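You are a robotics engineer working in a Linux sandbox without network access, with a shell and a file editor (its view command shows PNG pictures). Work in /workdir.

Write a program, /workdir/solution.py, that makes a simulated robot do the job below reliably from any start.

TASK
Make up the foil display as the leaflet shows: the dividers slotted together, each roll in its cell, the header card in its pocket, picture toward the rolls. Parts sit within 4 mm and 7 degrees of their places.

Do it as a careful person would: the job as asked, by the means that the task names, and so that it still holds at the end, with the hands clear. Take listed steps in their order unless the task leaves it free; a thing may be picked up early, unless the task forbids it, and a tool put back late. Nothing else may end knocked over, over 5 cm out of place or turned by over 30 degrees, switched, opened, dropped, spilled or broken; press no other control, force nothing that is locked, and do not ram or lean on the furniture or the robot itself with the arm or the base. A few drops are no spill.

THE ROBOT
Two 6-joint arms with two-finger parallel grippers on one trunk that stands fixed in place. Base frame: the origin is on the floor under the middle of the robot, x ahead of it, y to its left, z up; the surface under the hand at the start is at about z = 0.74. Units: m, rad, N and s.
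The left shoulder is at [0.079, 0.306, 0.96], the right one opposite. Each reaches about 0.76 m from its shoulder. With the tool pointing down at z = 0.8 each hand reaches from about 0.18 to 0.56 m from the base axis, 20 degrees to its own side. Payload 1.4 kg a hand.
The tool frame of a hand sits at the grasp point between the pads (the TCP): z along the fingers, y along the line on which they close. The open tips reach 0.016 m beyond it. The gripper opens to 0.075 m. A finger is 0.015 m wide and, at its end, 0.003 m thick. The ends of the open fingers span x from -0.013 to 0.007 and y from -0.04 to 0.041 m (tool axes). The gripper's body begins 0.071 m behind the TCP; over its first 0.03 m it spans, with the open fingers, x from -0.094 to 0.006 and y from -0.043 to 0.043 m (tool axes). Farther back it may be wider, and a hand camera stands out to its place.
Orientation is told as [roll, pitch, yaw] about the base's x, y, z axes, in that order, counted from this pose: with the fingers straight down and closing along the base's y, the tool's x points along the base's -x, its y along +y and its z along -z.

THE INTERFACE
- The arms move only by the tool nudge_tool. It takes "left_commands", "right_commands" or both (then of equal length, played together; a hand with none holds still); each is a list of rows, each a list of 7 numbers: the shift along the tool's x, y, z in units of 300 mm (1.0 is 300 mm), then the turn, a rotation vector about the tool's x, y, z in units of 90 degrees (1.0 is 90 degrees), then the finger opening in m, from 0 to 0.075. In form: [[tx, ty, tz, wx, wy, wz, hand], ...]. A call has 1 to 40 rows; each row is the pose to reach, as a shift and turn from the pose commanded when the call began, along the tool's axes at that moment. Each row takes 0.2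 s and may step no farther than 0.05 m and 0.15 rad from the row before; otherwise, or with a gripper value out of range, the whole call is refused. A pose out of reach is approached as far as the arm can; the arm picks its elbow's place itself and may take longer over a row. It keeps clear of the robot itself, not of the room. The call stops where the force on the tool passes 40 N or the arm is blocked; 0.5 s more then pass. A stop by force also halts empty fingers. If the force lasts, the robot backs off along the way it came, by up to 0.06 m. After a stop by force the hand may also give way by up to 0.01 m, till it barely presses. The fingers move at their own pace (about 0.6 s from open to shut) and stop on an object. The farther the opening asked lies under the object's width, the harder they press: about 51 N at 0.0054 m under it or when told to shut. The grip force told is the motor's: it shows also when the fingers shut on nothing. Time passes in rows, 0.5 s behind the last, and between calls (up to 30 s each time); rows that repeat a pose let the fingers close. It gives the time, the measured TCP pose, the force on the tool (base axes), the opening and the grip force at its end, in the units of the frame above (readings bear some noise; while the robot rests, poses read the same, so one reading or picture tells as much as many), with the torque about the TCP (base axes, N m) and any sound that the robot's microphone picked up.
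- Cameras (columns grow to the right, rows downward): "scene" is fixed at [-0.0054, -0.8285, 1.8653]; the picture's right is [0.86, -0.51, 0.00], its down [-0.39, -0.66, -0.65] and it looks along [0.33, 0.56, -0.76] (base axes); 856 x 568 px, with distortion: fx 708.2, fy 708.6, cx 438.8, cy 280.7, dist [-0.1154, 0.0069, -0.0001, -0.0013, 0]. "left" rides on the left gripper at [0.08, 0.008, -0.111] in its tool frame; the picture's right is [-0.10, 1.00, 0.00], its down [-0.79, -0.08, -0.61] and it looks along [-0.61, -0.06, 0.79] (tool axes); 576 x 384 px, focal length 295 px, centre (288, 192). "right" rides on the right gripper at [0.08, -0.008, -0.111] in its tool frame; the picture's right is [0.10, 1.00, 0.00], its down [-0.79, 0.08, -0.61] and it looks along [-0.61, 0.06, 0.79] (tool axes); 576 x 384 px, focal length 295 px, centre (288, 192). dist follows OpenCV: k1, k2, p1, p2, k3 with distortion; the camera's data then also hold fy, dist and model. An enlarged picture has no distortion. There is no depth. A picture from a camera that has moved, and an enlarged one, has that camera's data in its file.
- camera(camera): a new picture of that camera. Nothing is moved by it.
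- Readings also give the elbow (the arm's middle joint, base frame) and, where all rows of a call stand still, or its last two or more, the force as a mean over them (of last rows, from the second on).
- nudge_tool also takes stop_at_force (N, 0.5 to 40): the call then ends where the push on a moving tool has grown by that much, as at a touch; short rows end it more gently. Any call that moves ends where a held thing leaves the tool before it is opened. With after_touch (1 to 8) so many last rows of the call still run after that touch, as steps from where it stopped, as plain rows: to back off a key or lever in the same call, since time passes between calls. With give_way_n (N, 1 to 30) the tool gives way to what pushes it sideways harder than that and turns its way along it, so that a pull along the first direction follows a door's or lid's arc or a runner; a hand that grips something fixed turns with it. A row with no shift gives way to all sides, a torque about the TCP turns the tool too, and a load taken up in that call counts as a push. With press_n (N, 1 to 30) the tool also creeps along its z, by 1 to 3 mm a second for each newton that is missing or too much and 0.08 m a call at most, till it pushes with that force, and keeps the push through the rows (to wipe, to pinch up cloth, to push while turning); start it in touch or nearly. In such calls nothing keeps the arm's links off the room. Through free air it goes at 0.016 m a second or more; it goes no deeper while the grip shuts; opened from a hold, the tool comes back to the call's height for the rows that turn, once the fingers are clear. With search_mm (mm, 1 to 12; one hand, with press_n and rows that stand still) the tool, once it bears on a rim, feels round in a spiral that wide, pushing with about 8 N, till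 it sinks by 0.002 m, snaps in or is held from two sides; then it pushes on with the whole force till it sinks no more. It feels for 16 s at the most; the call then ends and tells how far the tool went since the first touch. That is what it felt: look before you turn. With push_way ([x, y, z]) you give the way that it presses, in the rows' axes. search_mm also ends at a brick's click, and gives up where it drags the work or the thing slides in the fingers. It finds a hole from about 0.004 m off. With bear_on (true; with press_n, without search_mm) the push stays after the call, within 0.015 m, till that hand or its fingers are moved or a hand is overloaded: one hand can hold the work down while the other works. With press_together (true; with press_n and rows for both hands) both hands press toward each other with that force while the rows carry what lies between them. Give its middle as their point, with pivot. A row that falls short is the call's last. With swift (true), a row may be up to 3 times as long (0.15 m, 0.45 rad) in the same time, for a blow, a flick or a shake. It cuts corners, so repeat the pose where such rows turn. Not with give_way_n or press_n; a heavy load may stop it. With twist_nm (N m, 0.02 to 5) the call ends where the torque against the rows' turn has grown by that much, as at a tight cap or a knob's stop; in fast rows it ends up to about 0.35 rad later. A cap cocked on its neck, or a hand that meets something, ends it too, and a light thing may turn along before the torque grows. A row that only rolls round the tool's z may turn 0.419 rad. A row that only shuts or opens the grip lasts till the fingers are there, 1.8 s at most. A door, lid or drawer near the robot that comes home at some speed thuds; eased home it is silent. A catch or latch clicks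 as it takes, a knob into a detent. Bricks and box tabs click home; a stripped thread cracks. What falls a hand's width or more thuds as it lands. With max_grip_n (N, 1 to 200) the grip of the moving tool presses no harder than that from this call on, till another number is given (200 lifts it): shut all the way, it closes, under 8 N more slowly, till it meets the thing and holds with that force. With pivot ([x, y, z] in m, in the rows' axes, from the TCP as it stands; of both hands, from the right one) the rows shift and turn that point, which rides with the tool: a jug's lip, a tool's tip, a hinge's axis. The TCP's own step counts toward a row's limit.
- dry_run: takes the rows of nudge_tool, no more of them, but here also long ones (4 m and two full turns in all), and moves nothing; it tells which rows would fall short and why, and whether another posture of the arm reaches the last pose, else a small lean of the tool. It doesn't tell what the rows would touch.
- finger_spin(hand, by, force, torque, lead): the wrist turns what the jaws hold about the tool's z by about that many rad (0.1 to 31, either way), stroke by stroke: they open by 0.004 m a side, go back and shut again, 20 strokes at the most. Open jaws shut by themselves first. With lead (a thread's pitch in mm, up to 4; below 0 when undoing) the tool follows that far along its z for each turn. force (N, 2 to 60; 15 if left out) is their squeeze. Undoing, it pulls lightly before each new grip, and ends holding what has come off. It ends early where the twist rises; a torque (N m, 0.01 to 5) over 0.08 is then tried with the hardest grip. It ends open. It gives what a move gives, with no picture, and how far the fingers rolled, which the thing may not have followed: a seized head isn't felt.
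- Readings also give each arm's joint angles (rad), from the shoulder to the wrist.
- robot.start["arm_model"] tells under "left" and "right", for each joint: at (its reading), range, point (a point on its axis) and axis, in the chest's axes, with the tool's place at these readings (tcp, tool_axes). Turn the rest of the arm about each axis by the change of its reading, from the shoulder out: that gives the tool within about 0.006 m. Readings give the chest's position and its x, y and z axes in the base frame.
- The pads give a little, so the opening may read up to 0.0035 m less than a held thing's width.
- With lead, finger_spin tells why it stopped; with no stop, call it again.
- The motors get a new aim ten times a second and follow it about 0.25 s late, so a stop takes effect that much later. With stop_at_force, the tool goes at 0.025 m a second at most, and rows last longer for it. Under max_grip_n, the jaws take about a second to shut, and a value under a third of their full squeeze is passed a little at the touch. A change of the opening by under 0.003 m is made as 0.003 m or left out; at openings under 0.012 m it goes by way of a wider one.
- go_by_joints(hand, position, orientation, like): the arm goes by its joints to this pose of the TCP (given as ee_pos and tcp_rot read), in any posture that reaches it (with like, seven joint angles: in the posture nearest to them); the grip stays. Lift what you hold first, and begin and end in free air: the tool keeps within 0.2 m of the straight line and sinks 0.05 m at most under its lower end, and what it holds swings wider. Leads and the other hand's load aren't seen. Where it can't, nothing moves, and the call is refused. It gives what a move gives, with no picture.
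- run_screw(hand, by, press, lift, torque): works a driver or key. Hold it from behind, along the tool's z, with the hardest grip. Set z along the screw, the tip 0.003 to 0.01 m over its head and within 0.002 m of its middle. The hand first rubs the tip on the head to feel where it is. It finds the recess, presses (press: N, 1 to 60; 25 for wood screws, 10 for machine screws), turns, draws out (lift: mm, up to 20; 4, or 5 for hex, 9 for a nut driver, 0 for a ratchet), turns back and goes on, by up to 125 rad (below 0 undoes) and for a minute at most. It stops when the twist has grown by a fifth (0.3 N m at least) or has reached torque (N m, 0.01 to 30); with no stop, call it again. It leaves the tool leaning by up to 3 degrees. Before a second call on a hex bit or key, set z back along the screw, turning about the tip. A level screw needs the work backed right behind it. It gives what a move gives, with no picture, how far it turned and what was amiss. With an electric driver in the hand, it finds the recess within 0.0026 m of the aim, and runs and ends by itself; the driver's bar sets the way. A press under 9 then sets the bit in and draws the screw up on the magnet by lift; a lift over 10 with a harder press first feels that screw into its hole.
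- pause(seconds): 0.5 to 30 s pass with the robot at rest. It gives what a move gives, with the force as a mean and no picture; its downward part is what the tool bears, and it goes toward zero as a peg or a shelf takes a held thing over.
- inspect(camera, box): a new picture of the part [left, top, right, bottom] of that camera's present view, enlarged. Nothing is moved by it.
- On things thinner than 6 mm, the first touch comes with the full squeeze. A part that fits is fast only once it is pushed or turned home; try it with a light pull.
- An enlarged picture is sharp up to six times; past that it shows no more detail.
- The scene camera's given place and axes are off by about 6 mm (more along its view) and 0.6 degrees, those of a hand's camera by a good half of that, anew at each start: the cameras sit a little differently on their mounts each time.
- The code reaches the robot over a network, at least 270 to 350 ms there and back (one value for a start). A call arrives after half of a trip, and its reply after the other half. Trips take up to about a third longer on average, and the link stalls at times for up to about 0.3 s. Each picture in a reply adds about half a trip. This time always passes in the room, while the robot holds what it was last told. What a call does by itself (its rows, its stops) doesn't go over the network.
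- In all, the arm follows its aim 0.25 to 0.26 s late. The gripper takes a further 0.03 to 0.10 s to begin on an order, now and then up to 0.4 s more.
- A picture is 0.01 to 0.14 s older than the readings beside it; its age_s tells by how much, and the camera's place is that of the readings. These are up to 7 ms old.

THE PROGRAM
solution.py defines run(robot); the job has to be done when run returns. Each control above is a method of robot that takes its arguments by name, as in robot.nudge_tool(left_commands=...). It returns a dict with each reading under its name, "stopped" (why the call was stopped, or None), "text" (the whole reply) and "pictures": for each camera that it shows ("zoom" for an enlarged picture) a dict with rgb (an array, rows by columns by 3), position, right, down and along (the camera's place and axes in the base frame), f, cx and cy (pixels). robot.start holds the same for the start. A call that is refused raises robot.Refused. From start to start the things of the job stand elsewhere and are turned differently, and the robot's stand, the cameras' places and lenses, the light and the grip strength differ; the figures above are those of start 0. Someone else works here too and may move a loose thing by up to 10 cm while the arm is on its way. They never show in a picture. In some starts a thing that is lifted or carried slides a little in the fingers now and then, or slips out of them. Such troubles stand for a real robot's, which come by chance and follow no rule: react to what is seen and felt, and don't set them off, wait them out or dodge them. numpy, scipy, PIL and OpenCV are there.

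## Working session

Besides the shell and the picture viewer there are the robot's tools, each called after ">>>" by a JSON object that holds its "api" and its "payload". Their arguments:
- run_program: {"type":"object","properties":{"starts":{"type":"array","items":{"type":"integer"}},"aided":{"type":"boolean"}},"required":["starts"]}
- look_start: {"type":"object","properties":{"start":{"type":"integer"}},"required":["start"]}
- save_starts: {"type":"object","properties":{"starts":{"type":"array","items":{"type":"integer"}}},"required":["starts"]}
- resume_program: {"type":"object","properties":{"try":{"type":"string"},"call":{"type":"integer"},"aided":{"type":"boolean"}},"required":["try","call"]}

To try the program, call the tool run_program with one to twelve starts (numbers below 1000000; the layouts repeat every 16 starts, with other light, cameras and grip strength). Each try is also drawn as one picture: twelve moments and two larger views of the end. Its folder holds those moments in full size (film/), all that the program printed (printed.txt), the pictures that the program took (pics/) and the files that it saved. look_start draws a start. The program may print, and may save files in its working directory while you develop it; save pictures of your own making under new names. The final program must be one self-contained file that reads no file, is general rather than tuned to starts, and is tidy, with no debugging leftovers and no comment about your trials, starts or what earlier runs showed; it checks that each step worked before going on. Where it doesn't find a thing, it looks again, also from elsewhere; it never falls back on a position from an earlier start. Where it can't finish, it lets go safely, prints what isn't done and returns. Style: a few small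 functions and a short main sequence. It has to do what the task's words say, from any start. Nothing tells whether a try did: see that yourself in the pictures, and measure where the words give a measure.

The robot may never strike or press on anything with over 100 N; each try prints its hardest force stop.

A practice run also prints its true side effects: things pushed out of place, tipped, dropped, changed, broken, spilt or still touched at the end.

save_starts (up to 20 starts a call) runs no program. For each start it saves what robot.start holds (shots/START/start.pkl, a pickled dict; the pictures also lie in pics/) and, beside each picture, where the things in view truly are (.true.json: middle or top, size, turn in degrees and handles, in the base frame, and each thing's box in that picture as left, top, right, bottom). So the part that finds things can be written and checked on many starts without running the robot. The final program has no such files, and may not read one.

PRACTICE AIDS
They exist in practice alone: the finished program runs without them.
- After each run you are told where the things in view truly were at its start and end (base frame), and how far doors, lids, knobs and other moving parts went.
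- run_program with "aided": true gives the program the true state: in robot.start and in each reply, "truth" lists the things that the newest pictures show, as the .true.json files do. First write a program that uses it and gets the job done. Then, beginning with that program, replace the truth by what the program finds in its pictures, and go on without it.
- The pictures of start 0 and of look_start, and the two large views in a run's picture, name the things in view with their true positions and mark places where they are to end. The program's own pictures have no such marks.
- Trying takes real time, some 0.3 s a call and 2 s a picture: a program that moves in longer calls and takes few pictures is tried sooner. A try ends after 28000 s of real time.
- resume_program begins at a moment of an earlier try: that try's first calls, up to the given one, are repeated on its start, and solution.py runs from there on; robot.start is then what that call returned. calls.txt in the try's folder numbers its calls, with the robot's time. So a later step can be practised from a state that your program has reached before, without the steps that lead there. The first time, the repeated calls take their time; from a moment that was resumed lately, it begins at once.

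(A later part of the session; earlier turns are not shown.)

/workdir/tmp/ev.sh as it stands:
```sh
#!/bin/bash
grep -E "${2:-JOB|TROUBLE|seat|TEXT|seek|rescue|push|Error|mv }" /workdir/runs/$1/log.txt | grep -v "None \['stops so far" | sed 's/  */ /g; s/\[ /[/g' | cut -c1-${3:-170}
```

```bash
cd /workdir; tmp/ev.sh 070_start52 "cells|centre|ease|shut|SPOIL|TROUBLE|TEXT|push|seat|Error|mv " 170
```

```text
[541] cells 1.9 1.2 3.2 1.8 2.3 1.8 1.3 3.6 0.5 | +0.5-1.8 +1.2-0.2 +0.8+3.1 -0.7+1.6 +1.9-1.4 +1.8+0.5 -0.9+1.0 +2.4+2.7 -0.1-0.5
[545] centre green roll left -89.99999999999999 0.85 [-1.6 0.8 1.9 -0.1 -0. 0.4]
[546] ease [-0.1 -0.6 0. -0.3 0.1 0.2]
[547] ease [1. -0.7 0.3 -0.2 -0.2 0.1]
[548] ease [-0.5 1.2 1. -0.2 0.1 -0.2]
[549] ease [0.2 1.2 -0.4 -0.2 0.1 -0.2]
[550] ease [0.7 0.4 0.5 0.1 -0.2 -0.1]
[551] shut 35.7 [0.8 0.8 1. -0. -0.1 -0.3]
[559] cells 1.9 1.1 3.2 1.8 2.2 1.8 1.3 2.5 0.5 | +0.4-1.8 +1.1-0.2 +0.8+3.1 -0.8+1.6 +1.8-1.3 +1.8+0.5 -0.9+1.0 +1.7+1.8 -0.1-0.5
[563] centre orange roll left -89.99999999999999 0.91 [-1.8 0.9 1.7 -0.1 0. 0.2]
[564] ease [0.3 -1.2 0.5 -0.2 0.1 -0. ]
[565] ease [-0.2 -1.2 -0.6 -0.3 -0.1 -0.1]
[566] ease [-1. 1.7 0.5 -0.2 0.1 -0.3]
[567] ease [0.8 0.9 -0.5 -0.3 0.1 -0.2]
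[568] ease [-1. 0.5 0.2 -0.1 -0.3 -0.3]
[569] shut 35.7 [-0.8 0.1 1.2 0. -0.3 -0.2]
[577] cells 1.9 1.2 1.1 1.8 2.3 1.8 1.3 2.5 0.5 | +0.4-1.9 +1.2-0.2 -0.2+1.1 -0.8+1.6 +1.8-1.4 +1.8+0.5 -0.9+1.0 +1.7+1.8 -0.1-0.4
[577] SPOIL
[583] centre pink roll right 0.0 0.88 [-4.7 -0.2 2.8 0. 0.1 -0.1]
[584] ease [0.2 1.5 -0.6 0. -0. -0.1]
[585] ease [0.1 1.2 0.5 0. 0.1 -0.2]
[586] ease [0.2 1.3 1.5 -0. -0. -0.3]
[587] ease [-0. -0.7 -0.6 -0.1 -0. 0. ]
[588] ease [-7.3 -2.6 -2.7 0.3 -1.1 -0.4]
[589] mv r 16 to [408. 59. 812.] miss [9.6 4. 12.1] dj [-0. -0.8 -0.6 -0.9 0.7 -0.4] span 392 F [-5.6 -6.2 14.4] w 45.7 j [46.3 39.3 94.4 10.1 86.6 -8.4]
[589] ease [-7.1 -3.2 -1. 0.6 -1.4 -0.3]
[590] mv r 18 to [402.1 56.5 807.3] miss [15.3 6.6 16.1] dj [-0.1 -1.2 -0.3 -2.6 1.1 -0.7] span 391 F [-2.9 -3.8 16.9] w 45.7 j [46.5 39.5 94.6 11.1 86.2 -8.1]
[590] ease [-6.6 -3.1 -0.6 0.7 -1.7 -0.4]
[591] mv r 19 to [399.7 55.4 807.1] miss [17.8 8.8 16.7] dj [-0.2 -0.9 -0.7 -2.9 1. -0.9] span 392 F [-2.6 -3.1 15.7] w 45.7 j [46.5 39.6 94.2 12.2 86.1 -8. ]
[591] ease [-7.6 -2.5 -0.4 0.4 -1.4 -0.3]
[592] mv r 2 to [399.7 55.4 807.1] miss [17.7 8.9 16.7] dj [-0.2 -1. -0.6 -3.1 1. -0.9] span 392 F [-2. -3.4 14.4] w 45.7 j [46.5 39.6 94.2 12.2 86.1 -8. ]
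[601] cells 1.8 1.1 1.1 1.8 2.7 1.6 1.4 2.5 0.2 | +0.4-1.7 +1.1-0.0 -0.3+1.0 -0.8+1.7 +0.6-2.7 +1.4+0.7 -0.9+1.1 +1.7+1.8 -0.0-0.2
[601] SPOIL
[605] centre black roll left -89.99999999999999 0.87 [-2.5 -0.4 2.1 -0.2 0. 0.2]
[606] ease [0.5 1.5 1.2 -0.1 -0. -0.1]
[607] ease [-0.2 0.7 -1.2 -0.1 -0. -0.2]
[608] ease [-0.9 -0.5 0.7 -0.1 -0. -0.2]
[609] shut 35.5 [-1. -0.2 1.1 -0.3 -0. -0.1]
[617] cells 1.8 1.1 1.1 1.9 2.7 1.5 1.5 2.5 1.8 | +0.4-1.7 +1.1-0.1 -0.3+1.0 -0.8+1.7 +0.6-2.7 +1.4+0.7 -0.9+1.1 +1.7+1.8 -1.0-1.4
[617] SPOIL
[623] centre blue roll right 0.0 0.86 [-2.7 -0.9 3.2 0.2 0. -0.3]
[624] ease [0.9 0.6 1.2 -0.1 0. -0.2]
[625] ease [-3.7 2. -5. -0.5 -0.1 -0.2]
[626] mv r 15 to [372.8 90.5 812.7] miss [-1.2 2.1 11.8] dj [0.1 -1.3 -0.8 1.9 -0.9 0.3] span 387 F [-6.4 -11.1 23.8] w 45.7 j [52.7 38.6 96.1 7.5 91. -3.4]
[626] ease [-4.4 2.1 -2.9 -0.6 -0.4 -0.1]
[627] mv r 16 to [373.4 87.6 807.8] miss [-2.4 7.5 15.6] dj [-0. -1.6 -0.7 1. -2.1 0.4] span 386 F [-6.2 -10.2 26.7] w 45.7 j [52.6 39. 96.4 7.1 91.5 -3.4]
[627] ease [-5.1 4. -1. -1.2 -1.1 -0. ]
[628] mv r 18 to [374.6 81.9 804.3] miss [-1.4 13.3 16.9] dj [-0.1 -1.6 -0.4 -0.7 -3. 0.5] span 386 F [-7.2 -9.5 26.4] w 45.9 j [52.5 39.3 96.4 7.9 92.7 -3.4]
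[628] ease [-4.9 2.3 1.5 -0.9 -1.5 0.1]
[629] mv r 2 to [374.6 81.9 804.3] miss [-0.7 14.2 17.8] dj [-0.1 -1.6 -0.4 -1.1 -3. 0.5] span 386 F [-7.3 -9.5 27. ] w 45.9 j [52.5 39.3 96.4 7.9 92.7 -3.4]
[638] cells 1.8 1.1 1.0 1.7 2.7 1.6 1.3 2.6 1.6 | +0.6-1.7 +1.1+0.1 -0.3+1.0 -0.7+1.6 +0.6-2.6 +1.4+0.8 +0.4-1.2 +1.8+1.9 -1.0-1.3
[638] SPOIL
[644] centre green roll right 0.0 0.85 [-3.7 -0.9 2.8 0.2 -0.1 -0.2]
[645] ease [0.1 -1. -1.7 -0. 0.1 0. ]
[646] ease [-0.2 0.1 1.5 -0.1 -0.1 -0.1]
[647] ease [-1.7 0.2 -0.4 0. -0.3 -0. ]
[648] shut 35.8 [-2.6 0.4 0.3 -0.1 -0.6 -0.1]
[658] cells 1.7 0.9 1.2 1.9 2.8 1.4 0.4 2.7 1.7 | +0.2-1.7 +0.9+0.0 -0.5+1.0 -0.9+1.6 +2.4-1.3 +1.2+0.8 -0.3-0.2 +2.3-1.4 -1.1-1.2
[658] SPOIL
[664] centre green roll right 0.0 0.84 [-4.2 -1.4 2.4 0.2 -0. -0.2]
[665] ease [-0.2 -2.2 1.6 0.3 -0.2 0.1]
[666] ease [0.3 0.3 -0.5 -0.4 -0.1 0.1]
[667] ease [-1.1 2. -0.8 -0.4 0. -0.1]
[668] ease [1.5 2. 0.6 -0.4 0.3 -0.1]
[669] ease [-1.2 0.6 -0.6 0.1 -0.3 -0.2]
[670] shut 35.8 [-1. 0.5 -0.3 0.1 -0.3 -0.2]
[680] cells 1.8 0.9 1.1 1.8 2.8 1.5 0.3 4.0 1.7 | +0.3-1.8 +0.9-0.0 -0.5+1.0 -0.8+1.6 +2.5-1.3 +1.3+0.8 -0.3-0.2 +2.8-2.8 -1.2-1.2
[686] centre green roll right 0.0 0.84 [-4. -1.3 2.6 0.2 -0.1 -0.3]
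[687] ease [0.3 -1.3 -0. 0.3 -0. -0. ]
[688] ease [-0.5 -0.1 0.2 -0.2 -0.1 -0.1]
[689] ease [-0.5 0.5 -0.5 -0.1 -0.1 -0.1]
[690] shut 35.7 [-0.3 1. 0.8 -0.1 -0. -0.2]
[700] cells 1.7 0.9 1.2 1.8 2.8 1.5 0.3 0.7 1.6 | +0.3-1.7 +0.9+0.1 -0.5+1.1 -0.8+1.6 +2.5-1.3 +1.2+0.8 -0.2-0.1 +0.1+0.7 -1.1-1.2
[706] centre pink roll right 0.0 0.87 [-4.2 -0.8 2.5 0.3 -0.1 -0.2]
[707] ease [-0.5 -1. -1.1 0.1 -0. 0.1]
[708] ease [1.4 0.6 1.1 0.1 0. -0.1]
[709] ease [-1.2 0.7 0.9 0. -0.2 -0.1]
[710] ease [0.3 1.9 -2.1 -0.3 0.1 -0.2]
[711] ease [-0. 0.6 1.1 -0.3 -0. -0.1]
[712] shut 35.7 [0.2 0.7 2.1 -0.3 -0.3 -0.1]
[722] cells 1.8 0.8 1.2 1.9 1.5 1.5 0.3 0.7 1.6 | +0.3-1.7 +0.8+0.0 -0.5+1.1 -0.9+1.7 +0.7+1.4 +1.2+0.9 -0.3-0.1 +0.0+0.7 -1.1-1.1
[772] seat header card 0.93 [0.1 -0.6 0.4 -1.6 0.1 -0.3]
[780] cells 1.6 0.5 1.6 2.0 1.6 1.5 0.4 0.8 1.5 | -0.1-1.6 +0.5+0.2 -0.8+1.4 -1.0+1.7 +0.6+1.5 +1.1+1.0 -0.4-0.1 +0.0+0.8 -1.0-1.2
[783] push rest [59.1 2.1 0. 0. 0. 1.2]
[791] mv l 16 to [375. 233.4 764.5] miss [-16.3 -0.9 1.1] dj [0. -0.5 0.6 2.9 -0.9 0.9] span 307 F [-5.1 -0.2 4. ] w 7.0 j [11.5 29.6 120.1 26.6 74.9 -71.5]
[795] push rest [8.3 3.2 0. 0. 0. 0.7]
[798] push box [60.6 -57.6 0. 0. 0. -33.9]
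[810] push box [62.1 7.5 0. 0. 0. -17.8]
[822] push box [-0.7 7.8 0. 0. 0. -1.3]
[828] cells 1.5 0.5 1.1 1.9 1.7 0.5 1.6 1.8 1.9 | +0.1-1.5 +0.5-0.2 -1.1+0.1 -0.4+1.9 +0.3+1.7 +0.2+0.4 +1.1+1.1 -0.8+1.6 -1.8-0.5
[828] SPOIL
[834] centre green roll right 0.0 0.84 [-1.8 -3.8 1.8 -0. 0. -0.6]
[835] ease [1.4 0.4 0.8 -0.1 0. -0.3]
[836] ease [-0.1 0.1 -1. 0.1 0. -0.3]
[837] shut 35.8 [-0. -0.7 0.2 0.4 -0.2 -0.3]
[847] cells 1.6 0.6 1.2 1.9 1.8 0.4 1.7 4.1 1.9 | +0.3-1.5 +0.5-0.3 -1.2+0.1 -0.2+1.9 +0.4+1.7 +0.1+0.4 +1.2+1.2 -2.1+3.5 -1.9-0.5
[853] centre green roll right 0.0 0.84 [-0.6 -5.7 2. 0.1 0. -0.8]
[854] ease [0.1 1.4 -0.5 -0.3 0.1 -0.2]
[855] ease [2.1 -0.5 0.4 0.1 0.1 -0.2]
[856] ease [-0.7 0.2 -0.5 -0.1 -0.3 -0.2]
[857] ease [-6.6 1.3 -3.2 -0.2 -0.5 0. ]
[858] mv r 16 to [445.9 25.7 810.7] miss [4.5 7. 12.9] dj [0.1 -1.1 -0.6 -0.4 -0.4 -0.2] span 400 F [-5.5 -4.7 17.5] w 45.6 j [44.6 40.9 91.6 12.8 105.8 18.6]
[858] ease [-6.4 1.6 -1.9 -0.5 -1.3 0.2]
[859] mv r 17 to [442.3 22.5 805.6] miss [8.5 10.6 17. ] dj [0.1 -1.5 -0.1 -2.3 -0.4 -0. ] span 400 F [-7.1 -5.7 20.7] w 45.6 j [44.6 41.4 91.5 13.8 105.9 18.8]
[859] ease [-6.3 1.9 -0.8 -0.6 -1.6 0.5]
[860] mv r 19 to [439.8 20.6 804.7] miss [11.8 13.4 18.1] dj [-0.1 -1.2 -0.8 -2.4 -0.4 0. ] span 402 F [-4.9 -3.7 16.7] w 45.7 j [44.7 41.6 91. 15.2 105.8 18.7]
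[860] ease [-7.2 2.4 -0.3 -0.4 -1.1 0.4]
[861] mv r 2 to [439.8 20.6 804.7] miss [11.9 14. 18. ] dj [-0.1 -1.2 -0.7 -2.7 -0.6 0.1] span 402 F [-5.1 -3.9 16.9] w 45.7 j [44.7 41.6 91. 15.2 105.8 18.7]
[870] cells 1.6 0.8 1.3 1.8 1.8 0.5 1.7 1.7 1.9 | +0.1-1.6 +0.3-0.7 -1.2+0.2 -0.3+1.8 +0.2+1.7 +0.2+0.4 +1.1+1.2 -1.3+1.1 -1.8-0.4
[870] SPOIL
[874] centre blue roll left -89.99999999999999 0.84 [-2.5 -4.1 0.8 0.2 -0.4 -0.5]
[875] ease [-0.1 2.1 0.9 -0.1 0.1 -0.3]
[876] ease [0.6 -0.6 -0.5 -0.1 0. 0.3]
[877] ease [-7.4 1.3 -3.1 0.1 -1.1 0.6]
[878] mv l 16 to [462.2 78.9 808.8] miss [4.4 -4.6 13.3] dj [-0.3 -1.4 -0.2 -0.2 -1.2 -0.2] span 380 F [-5.4 3.5 17.8] w 45.7 j [23.3 37.6 98. 20.2 65.4 -40.4]
[878] ease [-5.9 1.6 -2.2 0.1 -1.5 0.7]
[879] mv l 17 to [459.2 82. 803.7] miss [9.7 -5.8 16.9] dj [-0.1 -1.4 -0.9 -0.4 -1.3 -0.4] span 380 F [-7.5 4.9 24.4] w 45.6 j [23.5 38.1 98. 20.8 66.4 -39.9]
[879] ease [-4.3 4.4 -1.5 -0.5 -0.7 0.4]
[880] mv l 19 to [455. 82.4 802.1] miss [14.6 -7.6 18.3] dj [0.1 -1.6 -0.4 -2.3 -0.7 -0.5] span 379 F [-5.3 3.7 20.5] w 45.7 j [23.6 37.9 98.5 21. 66.4 -39.8]
[880] ease [-5.5 4.6 -0.4 -1.4 -1.1 1.1]
[881] mv l 2 to [455. 82.4 802.1] miss [14.8 -7.7 18.2] dj [0.1 -1.6 -0.5 -2.3 -0.7 -0.5] span 379 F [-4.8 3.9 20.1] w 45.7 j [23.6 37.9 98.5 21. 66.4 -39.8]
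[888] cells 1.6 0.8 1.3 1.9 1.8 0.5 1.0 1.6 1.9 | +0.1-1.6 +0.4-0.7 -1.3+0.2 -0.2+1.9 +0.3+1.7 +0.2+0.5 -0.9+0.2 -1.2+1.1 -1.8-0.4
```

```bash
cd /workdir; ls; wc -l src/*; cat mk.sh mkfinal.sh; cat dev/x33.py
```

```text
__pycache__
dev
mk.sh
mkfinal.sh
pics
runs
shots
solution.py
src
start0
tmp
   77 src/a_geometry.py
  298 src/b_vision.py
  155 src/c_search.py
  245 src/d_arm.py
  168 src/e_bench.py
  377 src/f_plan.py
  372 src/g_work.py
   54 src/h_job.py
   43 src/z_main.py
 1789 total
#!/bin/bash
cat /workdir/src/[a-y]_*.py ${1:-/workdir/src/z_main.py} /workdir/dev/hook.py > /workdir/solution.py
python3 -m py_compile /workdir/solution.py
#!/bin/bash
cat /workdir/src/[a-z]_*.py | grep -v '^ *say(' | python3 -c "
import sys,re
s=re.sub(r'\n+(?=^(def |class |# -----))',lambda m:'\n\n\n',sys.stdin.read(),flags=re.M)
s=re.sub(r'(^# -----.*)\n+',r'\1\n\n',s,flags=re.M)
sys.stdout.write(s.rstrip('\n')+'\n')" > ${1:-/workdir/solution.py}
python3 -m py_compile ${1:-/workdir/solution.py}

RUN,CALL,N='045_start52',533,5
import copy
_rng=np.random.default_rng(1)
def spoil(bench,jobs):
    for _ in range(50):
        job=copy.copy(jobs[4+_rng.choice([1,1,7,7,4,0,2,6,8])]);arm=_rng.choice([bench.left,bench.right]);yaw=-90*(arm is bench.left)
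        grip=pose(yaw=yaw)@fingers_at(4,0,59,tilt=35);job.seat=job.seat@pose(yaw=yaw)@pose(0,_rng.choice([-4.2,4.2]))@pose(yaw=-yaw);seat=bench.box.pose@job.seat
        if can_take(arm,job.part,seat,grip) and room_for(apply(seat@grip,hand_points(46)),[bench.card])>3:
            say('SPOIL');return centre(bench,job,arm,grip)
def run(robot):
    bench,jobs=restore(robot,RUN,CALL)
    for j in jobs[:13]: j.is_done=True;j.part.holder,j.part.place=bench.box,j.seat
    centre_rolls(bench,jobs)
    for _ in range(N): spoil(bench,jobs);centre_rolls(bench,jobs)
    bench.right.park();complete(bench,jobs,jobs[-1]);bench.right.park()
    measure_cells(bench,jobs[4:13])
    for base in bench.homes: push_back(bench,base)
    centre_rolls(bench,jobs)
    for _ in range(2): spoil(bench,jobs);centre_rolls(bench,jobs)
    bench.left.park();bench.right.park()
```

```bash
cd /workdir; cat src/g_work.py src/z_main.py
```

```text
# ---------------------------------------------------------------- handling

def carrying_height(thing):
    return TABLE + 150 if thing.is_round else TRAVEL


def clear_of_card(bench, thing, grip):
    """The grip, leaned away from the tall card where that stands next to the thing."""
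    if thing is not bench.dividers[3] or thing.holder is not bench.rest:
        return grip
    return pose(0, 0, 30, roll=14 * np.sign(thing.place[0, 1])) @ pose(0, 0, -30) @ grip


def reach_round(arm, goal):
    """Lowers the open fingers to the goal, and once more if they stray without landing; tells if they are there."""
    arm.shift(goal)
    for _ in range(2):
        gap = (arm.pose - goal)[:3, 3]
        if norm(gap) > 4.5 and gap[2] < 10:
            arm.shift(pose(z=13) @ goal, goal, pace=3)
    return norm((arm.pose - goal)[:3, 3]) < 6.5


def grasp(bench, arm, thing, grip, opening):
    """Looks at a thing from just above, comes down on it and shuts the fingers."""
    base, approach = thing.holder or thing, clear_of_card(bench, thing, grip)
    arm.opening = opening
    arm.travel(above(thing, thing.pose, approach, 39), carrying_height(thing))
    arm.move(pose(z=-12) @ arm.aim, pace=4)
    view, doubt = bench.look(arm), (7, 7, 4, 1.5, 1.5, 2)
    base.put(sight_roll(bench, view, base, doubt) if base.is_round else sight(bench, view, base, base.pose, doubt))
    arm.shift(above(thing, thing.pose, approach, 9), pace=3)
    if not reach_round(arm, thing.pose @ approach):
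        raise Trouble(f"the fingers do not get round the {thing.name}")
    if approach is not grip:
        arm.shift(thing.pose @ between(approach, grip, 0.85))
    arm.grip(0, max_grip_n=30)
    say('grasped', thing.name, 'w %.1f' % arm.width, step_between(thing.pose @ grip, arm.pose))
    if not arm.holds(thing):
        raise Trouble(f"the fingers missed the {thing.name}")


def let_go(arm, opening, rise=35):
    arm.grip(opening)
    arm.move(pose(z=rise) @ arm.aim, pace=8)


def drag(bench, arm, thing, grip, way):
    """Slides the box or the rest along a way of poses, holding it by thing."""
    base, opening = thing.holder or thing, CELL_OPENING if thing.is_round else 22
    arm.partner.park()
    grasp(bench, arm, thing, grip, opening)
    stops = [pose(z=1) @ where @ inv(levelled(base.pose)) @ arm.pose for where in way[2:-1:2] + way[-1:]]
    arm.shift(*stops, pace=10)
    arm.shift(stops[-1], pace=10)
    arm.move(between(arm.pose, arm.aim, 0.6))
    let_go(arm, opening)
    base.put(way[-1])
    find(bench, arm, base)


def turn_to_reach(arm, divider, grip):
    if not can_take(arm, divider, divider.pose, grip):
        divider.place = divider.place @ pose(yaw=180)


def arrange(bench, jobs):
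    """Brings the rest and the box within reach for the jobs that are left."""
    left, card, coming = bench.left, jobs[-1], [job for job in jobs if not job.is_done]
    waiting = [job for job in jobs if job.part.holder is bench.rest and left.opening]
    for span in range(497, 506, 2) if len(waiting) == 5 else [506] * 5:
        rest = levelled(bench.rest.pose)
        if card in waiting and not can_take(left, card.part, rest @ card.part.place, card.grip, span):
            goal = plan_rest(bench, card)
            if norm((goal - bench.rest.pose)[:2, 3]) > 5:
                turn_to_reach(left, waiting[0].part, waiting[0].grip)
                drag(bench, left, waiting[0].part, waiting[0].grip, [goal @ pose(-SLOT_PLAY)])
        elif not all(job.can_seat(levelled(bench.box.pose), span) for job in coming):
            drag(bench, *plan_drag(bench, coming))
        else:
            return
    raise Trouble("the box and the rest cannot be brought within reach")


def push_back(bench, base):
    """Pushes the box or the rest till it stands near where it stood before it was drawn up."""
    for _ in range(6):
        hunt(bench, bench.left, base)
        base.put(levelled(base.pose))
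        gap = step_between(base.pose, bench.homes[base])
        say('push', base.name, gap)
        if norm(gap[:2]) < 35 and abs(gap[5]) < 22:
            return
        bench.left.park()
        arm, opening, (over, start, touch, end), goal = plan_push(bench, base, gap)
        arm.opening = opening
        arm.travel(over)
        arm.shift(pose(z=20) @ start, pace=8)
        arm.shift(start)
        arm.shift(touch, end, pace=5, stop_at_force=20)
        arm.move(over @ inv(touch) @ arm.pose, pace=8)
        base.put(goal)
        bench.right.park()
    raise Trouble(f"the {base.name} is not back in its place")


class Watcher:
    """The idle arm, posted to see a seat from the side of the hand that works there.

    The hand that holds the tall card cannot see the box, so the card is watched from two posts.
    Each post is kept with the box's pose as it is seen from there.
    """

    def __init__(self, bench, job):
        self.bench, self.job, self.arm = bench, job, job.arm.partner
        box = levelled(bench.box.pose)
        yaw = bearing((box @ job.seat)[:, 0]) - 90 * self.arm.side
        yaw += np.clip(self.arm.azimuth(box[:, 3]) - yaw, -15, 15)
        stands = (([45, 0, 30], 65), ([10, -15, 30], 0)) if job.part is bench.card else (([0, 0, 30], 0),)
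        self.arm.opening, self.posts = 75, []
        for target, turn in stands:
            self.posts.append([self.plan_post(box, apply(box, target), yaw + turn), box])
        self.arm.travel(self.posts[-1][0])

    def room_at(self, post, work):
        """How clear, up to 40 mm, a post and the way from the one before keep of the other hand's poses."""
        arm, worker = self.arm, self.job.arm
        way = [between(last, post, share) for last, _ in self.posts for share in (0.5, 0.75)] + [post]
        gap = min(cdist(arm.outline(own), worker.outline(other)).min() for own in way for other in work)
        nearer = [pose(26, -30 * arm.side) @ own for own in way for _ in work]
        report = arm.robot.dry_run(**arm.rows(nearer), **worker.rows(work * len(way)))["text"]
        return min(gap, 40) - 40 * ("would meet" in report)

    def plan_post(self, box, target, yaw):
        """The first post that keeps well clear of the working arm, or else the clearest."""
        job, options = self.job, []
        work = [box @ job.seat @ pose(z=z) @ job.grip for z in (job.entry[2, 3] + 15, 0)]
        for outward, distance in itertools.product((0, 15, 30, 45), (430, 470)):
            with contextlib.suppress(Trouble):
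                post = self.arm.vantage(target, distance, yaw - outward * self.arm.side, 28)
                options.append((self.room_at(post, work), post))
                if options[-1][0] == 40:
                    break
        if not options:
            raise Trouble(f"the {self.arm.name} camera cannot get to see the box")
        return max(options, key=lambda option: option[0])[1]

    def views(self):
        """Two views, brought into one frame by the box that both show."""
        bench, box, job, views = self.bench, self.bench.box, self.job, []
        field = np.vstack([corners(-75, 75, -70, 70, 0, 110), apply(job.seat @ job.start, job.part.corners)])
        if len(self.posts) == 1:
            views.append(bench.look(job.arm, apply(box.pose, field)))
            box.put(sight(bench, views[0], box, box.pose, (5, 5, 4, 1.5, 1.5, 1.5)))
        self.posts.reverse()
        for post in self.posts:
            if norm(step_between(self.arm.aim, post[0])) > 10:
                self.arm.travel(post[0])
            views.append(bench.look(self.arm, apply(post[1], field)))
            post[1] = sight(bench, views[-1], box, post[1], (6, 6, 5, 1.5, 1.5, 1.5))
            views[-1].camera = box.pose @ inv(post[1]) @ views[-1].camera
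        return views

    def measure(self):
        """Finds how the part sits in the hand."""
        arm, part = self.job.arm, self.job.part
        if not arm.holds(part):
            raise Trouble(f"the {part.name} is not in the hand")
        views, held, others = self.views(), [(part, part.place)], self.bench.scene(part)
        where, share = fit(views, held, arm.pose, (3, 1.5, 3, 1.5, 2, 1.5), others, enough=0.92, tries=5)
        if share < 0.65:
            wider, better = fit(views, held, arm.pose, (7, 2, 7, 2, 12, 2), others, tries=20)
            if better > share + 0.05:
                where, share = wider, better
        if part is self.bench.card:
            edge_on = min(views, key=lambda view: abs(apply(inv(part.pose), view.camera[:3, 3])[1]))
            where = fit([edge_on], held, where, (0.01, 1.5, 0.01, 3, 0.01, 3), others, enough=0.93, tries=4)[0]
        if share > 0.35:
            part.put(where @ part.place, arm)


def judge(bench, job):
    """Marks the job as done if its part was last seen at home."""
    job.is_done = job.part.holder is bench.box and max(miss(job.part, bench.box.pose @ job.seat)[:3]) < 3.2
    if job.is_done:
        job.part.place = job.seat


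def check_seat(bench, job, views):
    """Looks in the views for the job's part at its seat."""
    part, seat = job.part, bench.box.pose @ job.seat
    where, share = fit(views, [(part, np.eye(4))], seat, (1.5, 1.5, 6, 2, 3, 1), bench.scene(part), enough=0.7)
    say('seat', part.name, '%.2f' % share, step_between(seat, where))
    if share > 0.5:
        part.put(where, bench.box)
        judge(bench, job)


def miss(part, goal):
    """How far a part's foot is from where goal has it: lengthwise, sideways, above and below."""
    feet = np.outer([-62, 62], [not part.is_round, 0, 0])
    offsets = apply(inv(goal) @ part.pose, feet) - feet
    return np.r_[np.abs(offsets[:, :2]).max(0), offsets[:, 2].max(), -offsets[:, 2].min()]


def lead(bench, job, watcher, *way, pace):
    """Moves the held part through poses counted from its seat, looks, and gives its miss from the last."""
    job.arm.shift(*[bench.box.pose @ job.seat @ step @ inv(job.part.place) for step in way], pace=pace)
    watcher.measure()
    say('lead', job.part.name, '%.0f' % way[-1][2, 3], step_between(bench.box.pose @ job.seat @ way[-1], job.part.pose), 'grip', step_between(inv(job.grip), job.part.place), 'F', _STATE['reply'][job.arm.name + '_ft_force'][2])
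    return miss(job.part, bench.box.pose @ job.seat @ way[-1])


def steer(bench, job, watcher, goal, play):
    """Brings the held part to the goal, always from above, so that the joints trail alike.

    Tells whether it got there without landing on something.
    """
    aim = goal
    for _ in range(7):
        lead(bench, job, watcher, pose(z=13) @ aim, aim, pace=1.5)
        seat = bench.box.pose @ job.seat
        gaps = miss(job.part, seat @ goal)
        if gaps[2] > 12 or job.arm.upthrust > 20:
            return False
        if norm(gaps[:2]) < play and max(gaps[2:]) < 1.6 * play:
            break
        aim = between(inv(seat) @ job.part.pose, goal, 0.75 if max(gaps) < 2 else 1)
    return True


def descend(bench, job, watcher):
    """Leads the held part down stage by stage; tells whether it got through all of them."""
    for stage in job.stages:
        excess = lead(bench, job, watcher, *stage, pace=1.5)[:3] - job.leeway
        if max(excess) > 0 and all(excess < (2, 5, 2)):
            excess = lead(bench, job, watcher, stage[-1], pace=1.5)[:3] - job.leeway
        if max(excess) > 0:
            say('STUCK', excess)
            return False
    return True


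def insert(bench, job, watcher):
    for _ in range(3):
        steer(bench, job, watcher, job.entry, 3.5)
        if steer(bench, job, watcher, job.start, job.play) and descend(bench, job, watcher):
            return
        clear = bench.box.pose @ job.seat @ pose(z=15) @ job.entry @ inv(job.part.place)
        job.arm.move(pose(z=clear[2, 3] - job.arm.pose[2, 3]) @ job.arm.pose, clear, pace=6)
    raise Trouble(f"the {job.part.name} does not go in")


def measure_cells(bench, jobs):
    """Finds just where each roll stands in its cell."""
    bench.right.park()
    views = find(bench, bench.left, bench.box, (25, -25))
    for job in jobs:
        where, share = fit(views, [(job.part, np.eye(4))], bench.box.pose @ job.seat, (2, 2, 0.5, 0.2, 0.2, 1),
                           bench.scene(job.part), enough=0.8, tries=4)
        job.part.put(where if share > 0.5 else bench.box.pose @ job.seat, bench.box)
    say('cells', *['%.1f' % off_seat(job) for job in jobs], '|', *['%+.1f%+.1f' % tuple((job.part.place - job.seat)[:2, 3]) for job in jobs])


def ease_down(arm, goal):
    """Comes down on the goal till the tool rests right at it; tells whether it does, near enough."""
    for _ in range(4):
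        arm.shift(pose(z=13) @ goal, goal, pace=1.5)
        say('  ease', step_between(goal, arm.pose))
        if abs(step_between(goal, arm.pose)[1]) < 0.7 and norm((arm.pose - goal)[:3, 3]) < 2:
            break
    return norm((arm.pose - goal)[:3, 3]) < 3


def centre(bench, job, arm, grip):
    """Shuts the fingers over the middle of a cell, which draws the roll there."""
    box = bench.box
    arm.partner.park()
    arm.opening = CELL_OPENING
    arm.travel(pose(z=45) @ box.pose @ job.seat @ grip)
    arm.move(pose(z=-12) @ arm.aim, pace=4)
    group, others = split_scene(bench, box, box.pose, bench.rolls)
    where, share = fit([bench.look(arm)], group, box.pose, (7, 7, 4, 1.5, 1.5, 2), others)
    goal = where @ job.seat @ grip
    say('centre', job.part.name, arm.name, bearing(grip[:, 2]), '%.2f' % share, step_between(box.pose, where))
    if share > 0.5 and ease_down(arm, pose(z=13) @ goal) and ease_down(arm, goal):
        arm.grip(0, max_grip_n=30)
        say('  shut', arm.width, step_between(goal, arm.pose))
    let_go(arm, CELL_OPENING)


def centre_rolls(bench, jobs):
    """Centres the rolls that have shoved the loose dividers aside and so stand off their places."""
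    seated = [job for job in jobs if job.part.is_round and job.is_done]
    for attempt in range(8 if seated else 0):
        try:
            measure_cells(bench, seated)
            plan = plan_centring(bench, seated)
            if not plan or attempt == 7:
                return
            centre(bench, *plan)
        except Trouble as trouble:
            print(f"Trying again: {trouble}.")
            say('TROUBLE', trouble)
            bench.right.park()
            hunt(bench, bench.left, bench.box)


def stand_up(bench, roll):
    """Takes a fallen or far roll and stands it near by, or lays it where that can be done next."""
    arm, opening, grip, upright = plan_rescue(bench, roll)
    goal = plan_set_down(bench, arm, roll, grip, upright)
    say('rescue', arm.name, opening, upright, (roll.pose @ grip)[:3, 3], 'to', goal[:3, 3])
    arm.partner.park()
    grasp(bench, arm, roll, grip, opening)
    roll.put(None)
    arm.move(pose(z=40) @ arm.aim, pace=6)
    arm.travel(pose(z=40) @ goal, TABLE + 160)
    arm.shift(pose(z=15) @ goal)
    arm.shift(goal, pace=3)
    let_go(arm, opening, 70)
    roll.put(goal @ inv(grip))
    arm.park()


def make_ready(bench, job):
    """Sees to it that a roll stands where one grip takes it all the way to its cell."""
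    for _ in range(3):
        if stands(job.part) and plan_roll(bench, job):
            return
        stand_up(bench, job.part)
    raise Trouble(f"the {job.part.name} does not stand within reach")


def pick_up(bench, job):
    arm, part = job.arm, job.part
    if part.place is None:
        raise Trouble(f"the {part.name} is not to be seen")
    if part.is_round:
        make_ready(bench, job)
    elif part.holder is bench.box:
        plan_flat(bench, job)
    elif part is not bench.card:
        turn_to_reach(arm, part, job.grip)
    grasp(bench, arm, part, job.grip, 22 if part in bench.dividers else ROLL_OPENING)
    rise = 45 if part.holder is bench.box else 25
    part.holder, part.place = arm, inv(job.grip)
    arm.move(pose(z=rise) @ arm.aim, pace=6)


def put_in(bench, job):
    """Carries the part to the box, a roll well away from the table's edge, and seats it."""
    arm, part = job.arm, job.part
    watcher = Watcher(bench, job)
    goal = bench.box.pose @ job.seat @ pose(z=15) @ job.entry @ job.grip
    arm.travel(goal, carrying_height(part), inland=440 if part.is_round else 0)
    insert(bench, job, watcher)
    let_go(arm, 43 if part.is_round else 14, 65 if part is bench.card else 35)
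    part.put(None)
    check_seat(bench, job, watcher.views())


def set_down(bench, job):
    """Leaves a part that did not go in on a free spot of the table."""
    arm, part = job.arm, job.part
    goal = plan_set_down(bench, arm, part, inv(part.place), standing_tilt(inv(part.place)) if part.is_round else 20)
    arm.travel(pose(z=40) @ goal)
    arm.shift(goal, pace=3)
    let_go(arm, 75, 70)
    part.put(None)


def check_again(bench, job):
    """A last look at a part that was in, now that the box has been pushed."""
    if job.is_done:
        views = find(bench, bench.left, bench.box, (25, -25))
        job.is_done = False
        check_seat(bench, job, views)


def clear_up(bench, jobs):
    """Empties the hands, puts back what was drawn up and parks the arms; says what of that fails."""
    steps = [(set_down, bench, job) for job in jobs if job.part.holder is job.arm] + [(bench.right.park,)]
    steps += [(push_back, bench, base) for base in bench.homes]
    steps += [(centre_rolls, bench, jobs), (check_again, bench, jobs[-1]), (bench.left.park,), (bench.right.park,)]
    for step, *arguments in steps:
        try:
            step(*arguments)
        except (Trouble, bench.robot.Refused) as trouble:
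            print(f"Not done: {trouble}.")


def run(robot):
    bench = Bench(robot)
    jobs = list_jobs(bench)
    try:
        calibrate(bench)
        hunt(bench, bench.left, bench.rest)
        bench.homes = {base: levelled(base.pose) for base in (bench.rest, bench.box)}
        bench.left.park()
        survey(bench)
        for arm, own_jobs in itertools.groupby(jobs, lambda job: job.arm):
            arm.partner.park()
            for job in own_jobs:
                say('JOB', job.part.name)
                complete(bench, jobs, job)
            if job.part.is_round:
                centre_rolls(bench, jobs)
    except (Trouble, robot.Refused) as trouble:
        print(f"Stopped: {trouble}.")
    clear_up(bench, jobs)
    missing = [job.part.name for job in jobs if not job.is_done]
    print(f"Not put in: {', '.join(missing)}." if missing else "The display is made up.")
```

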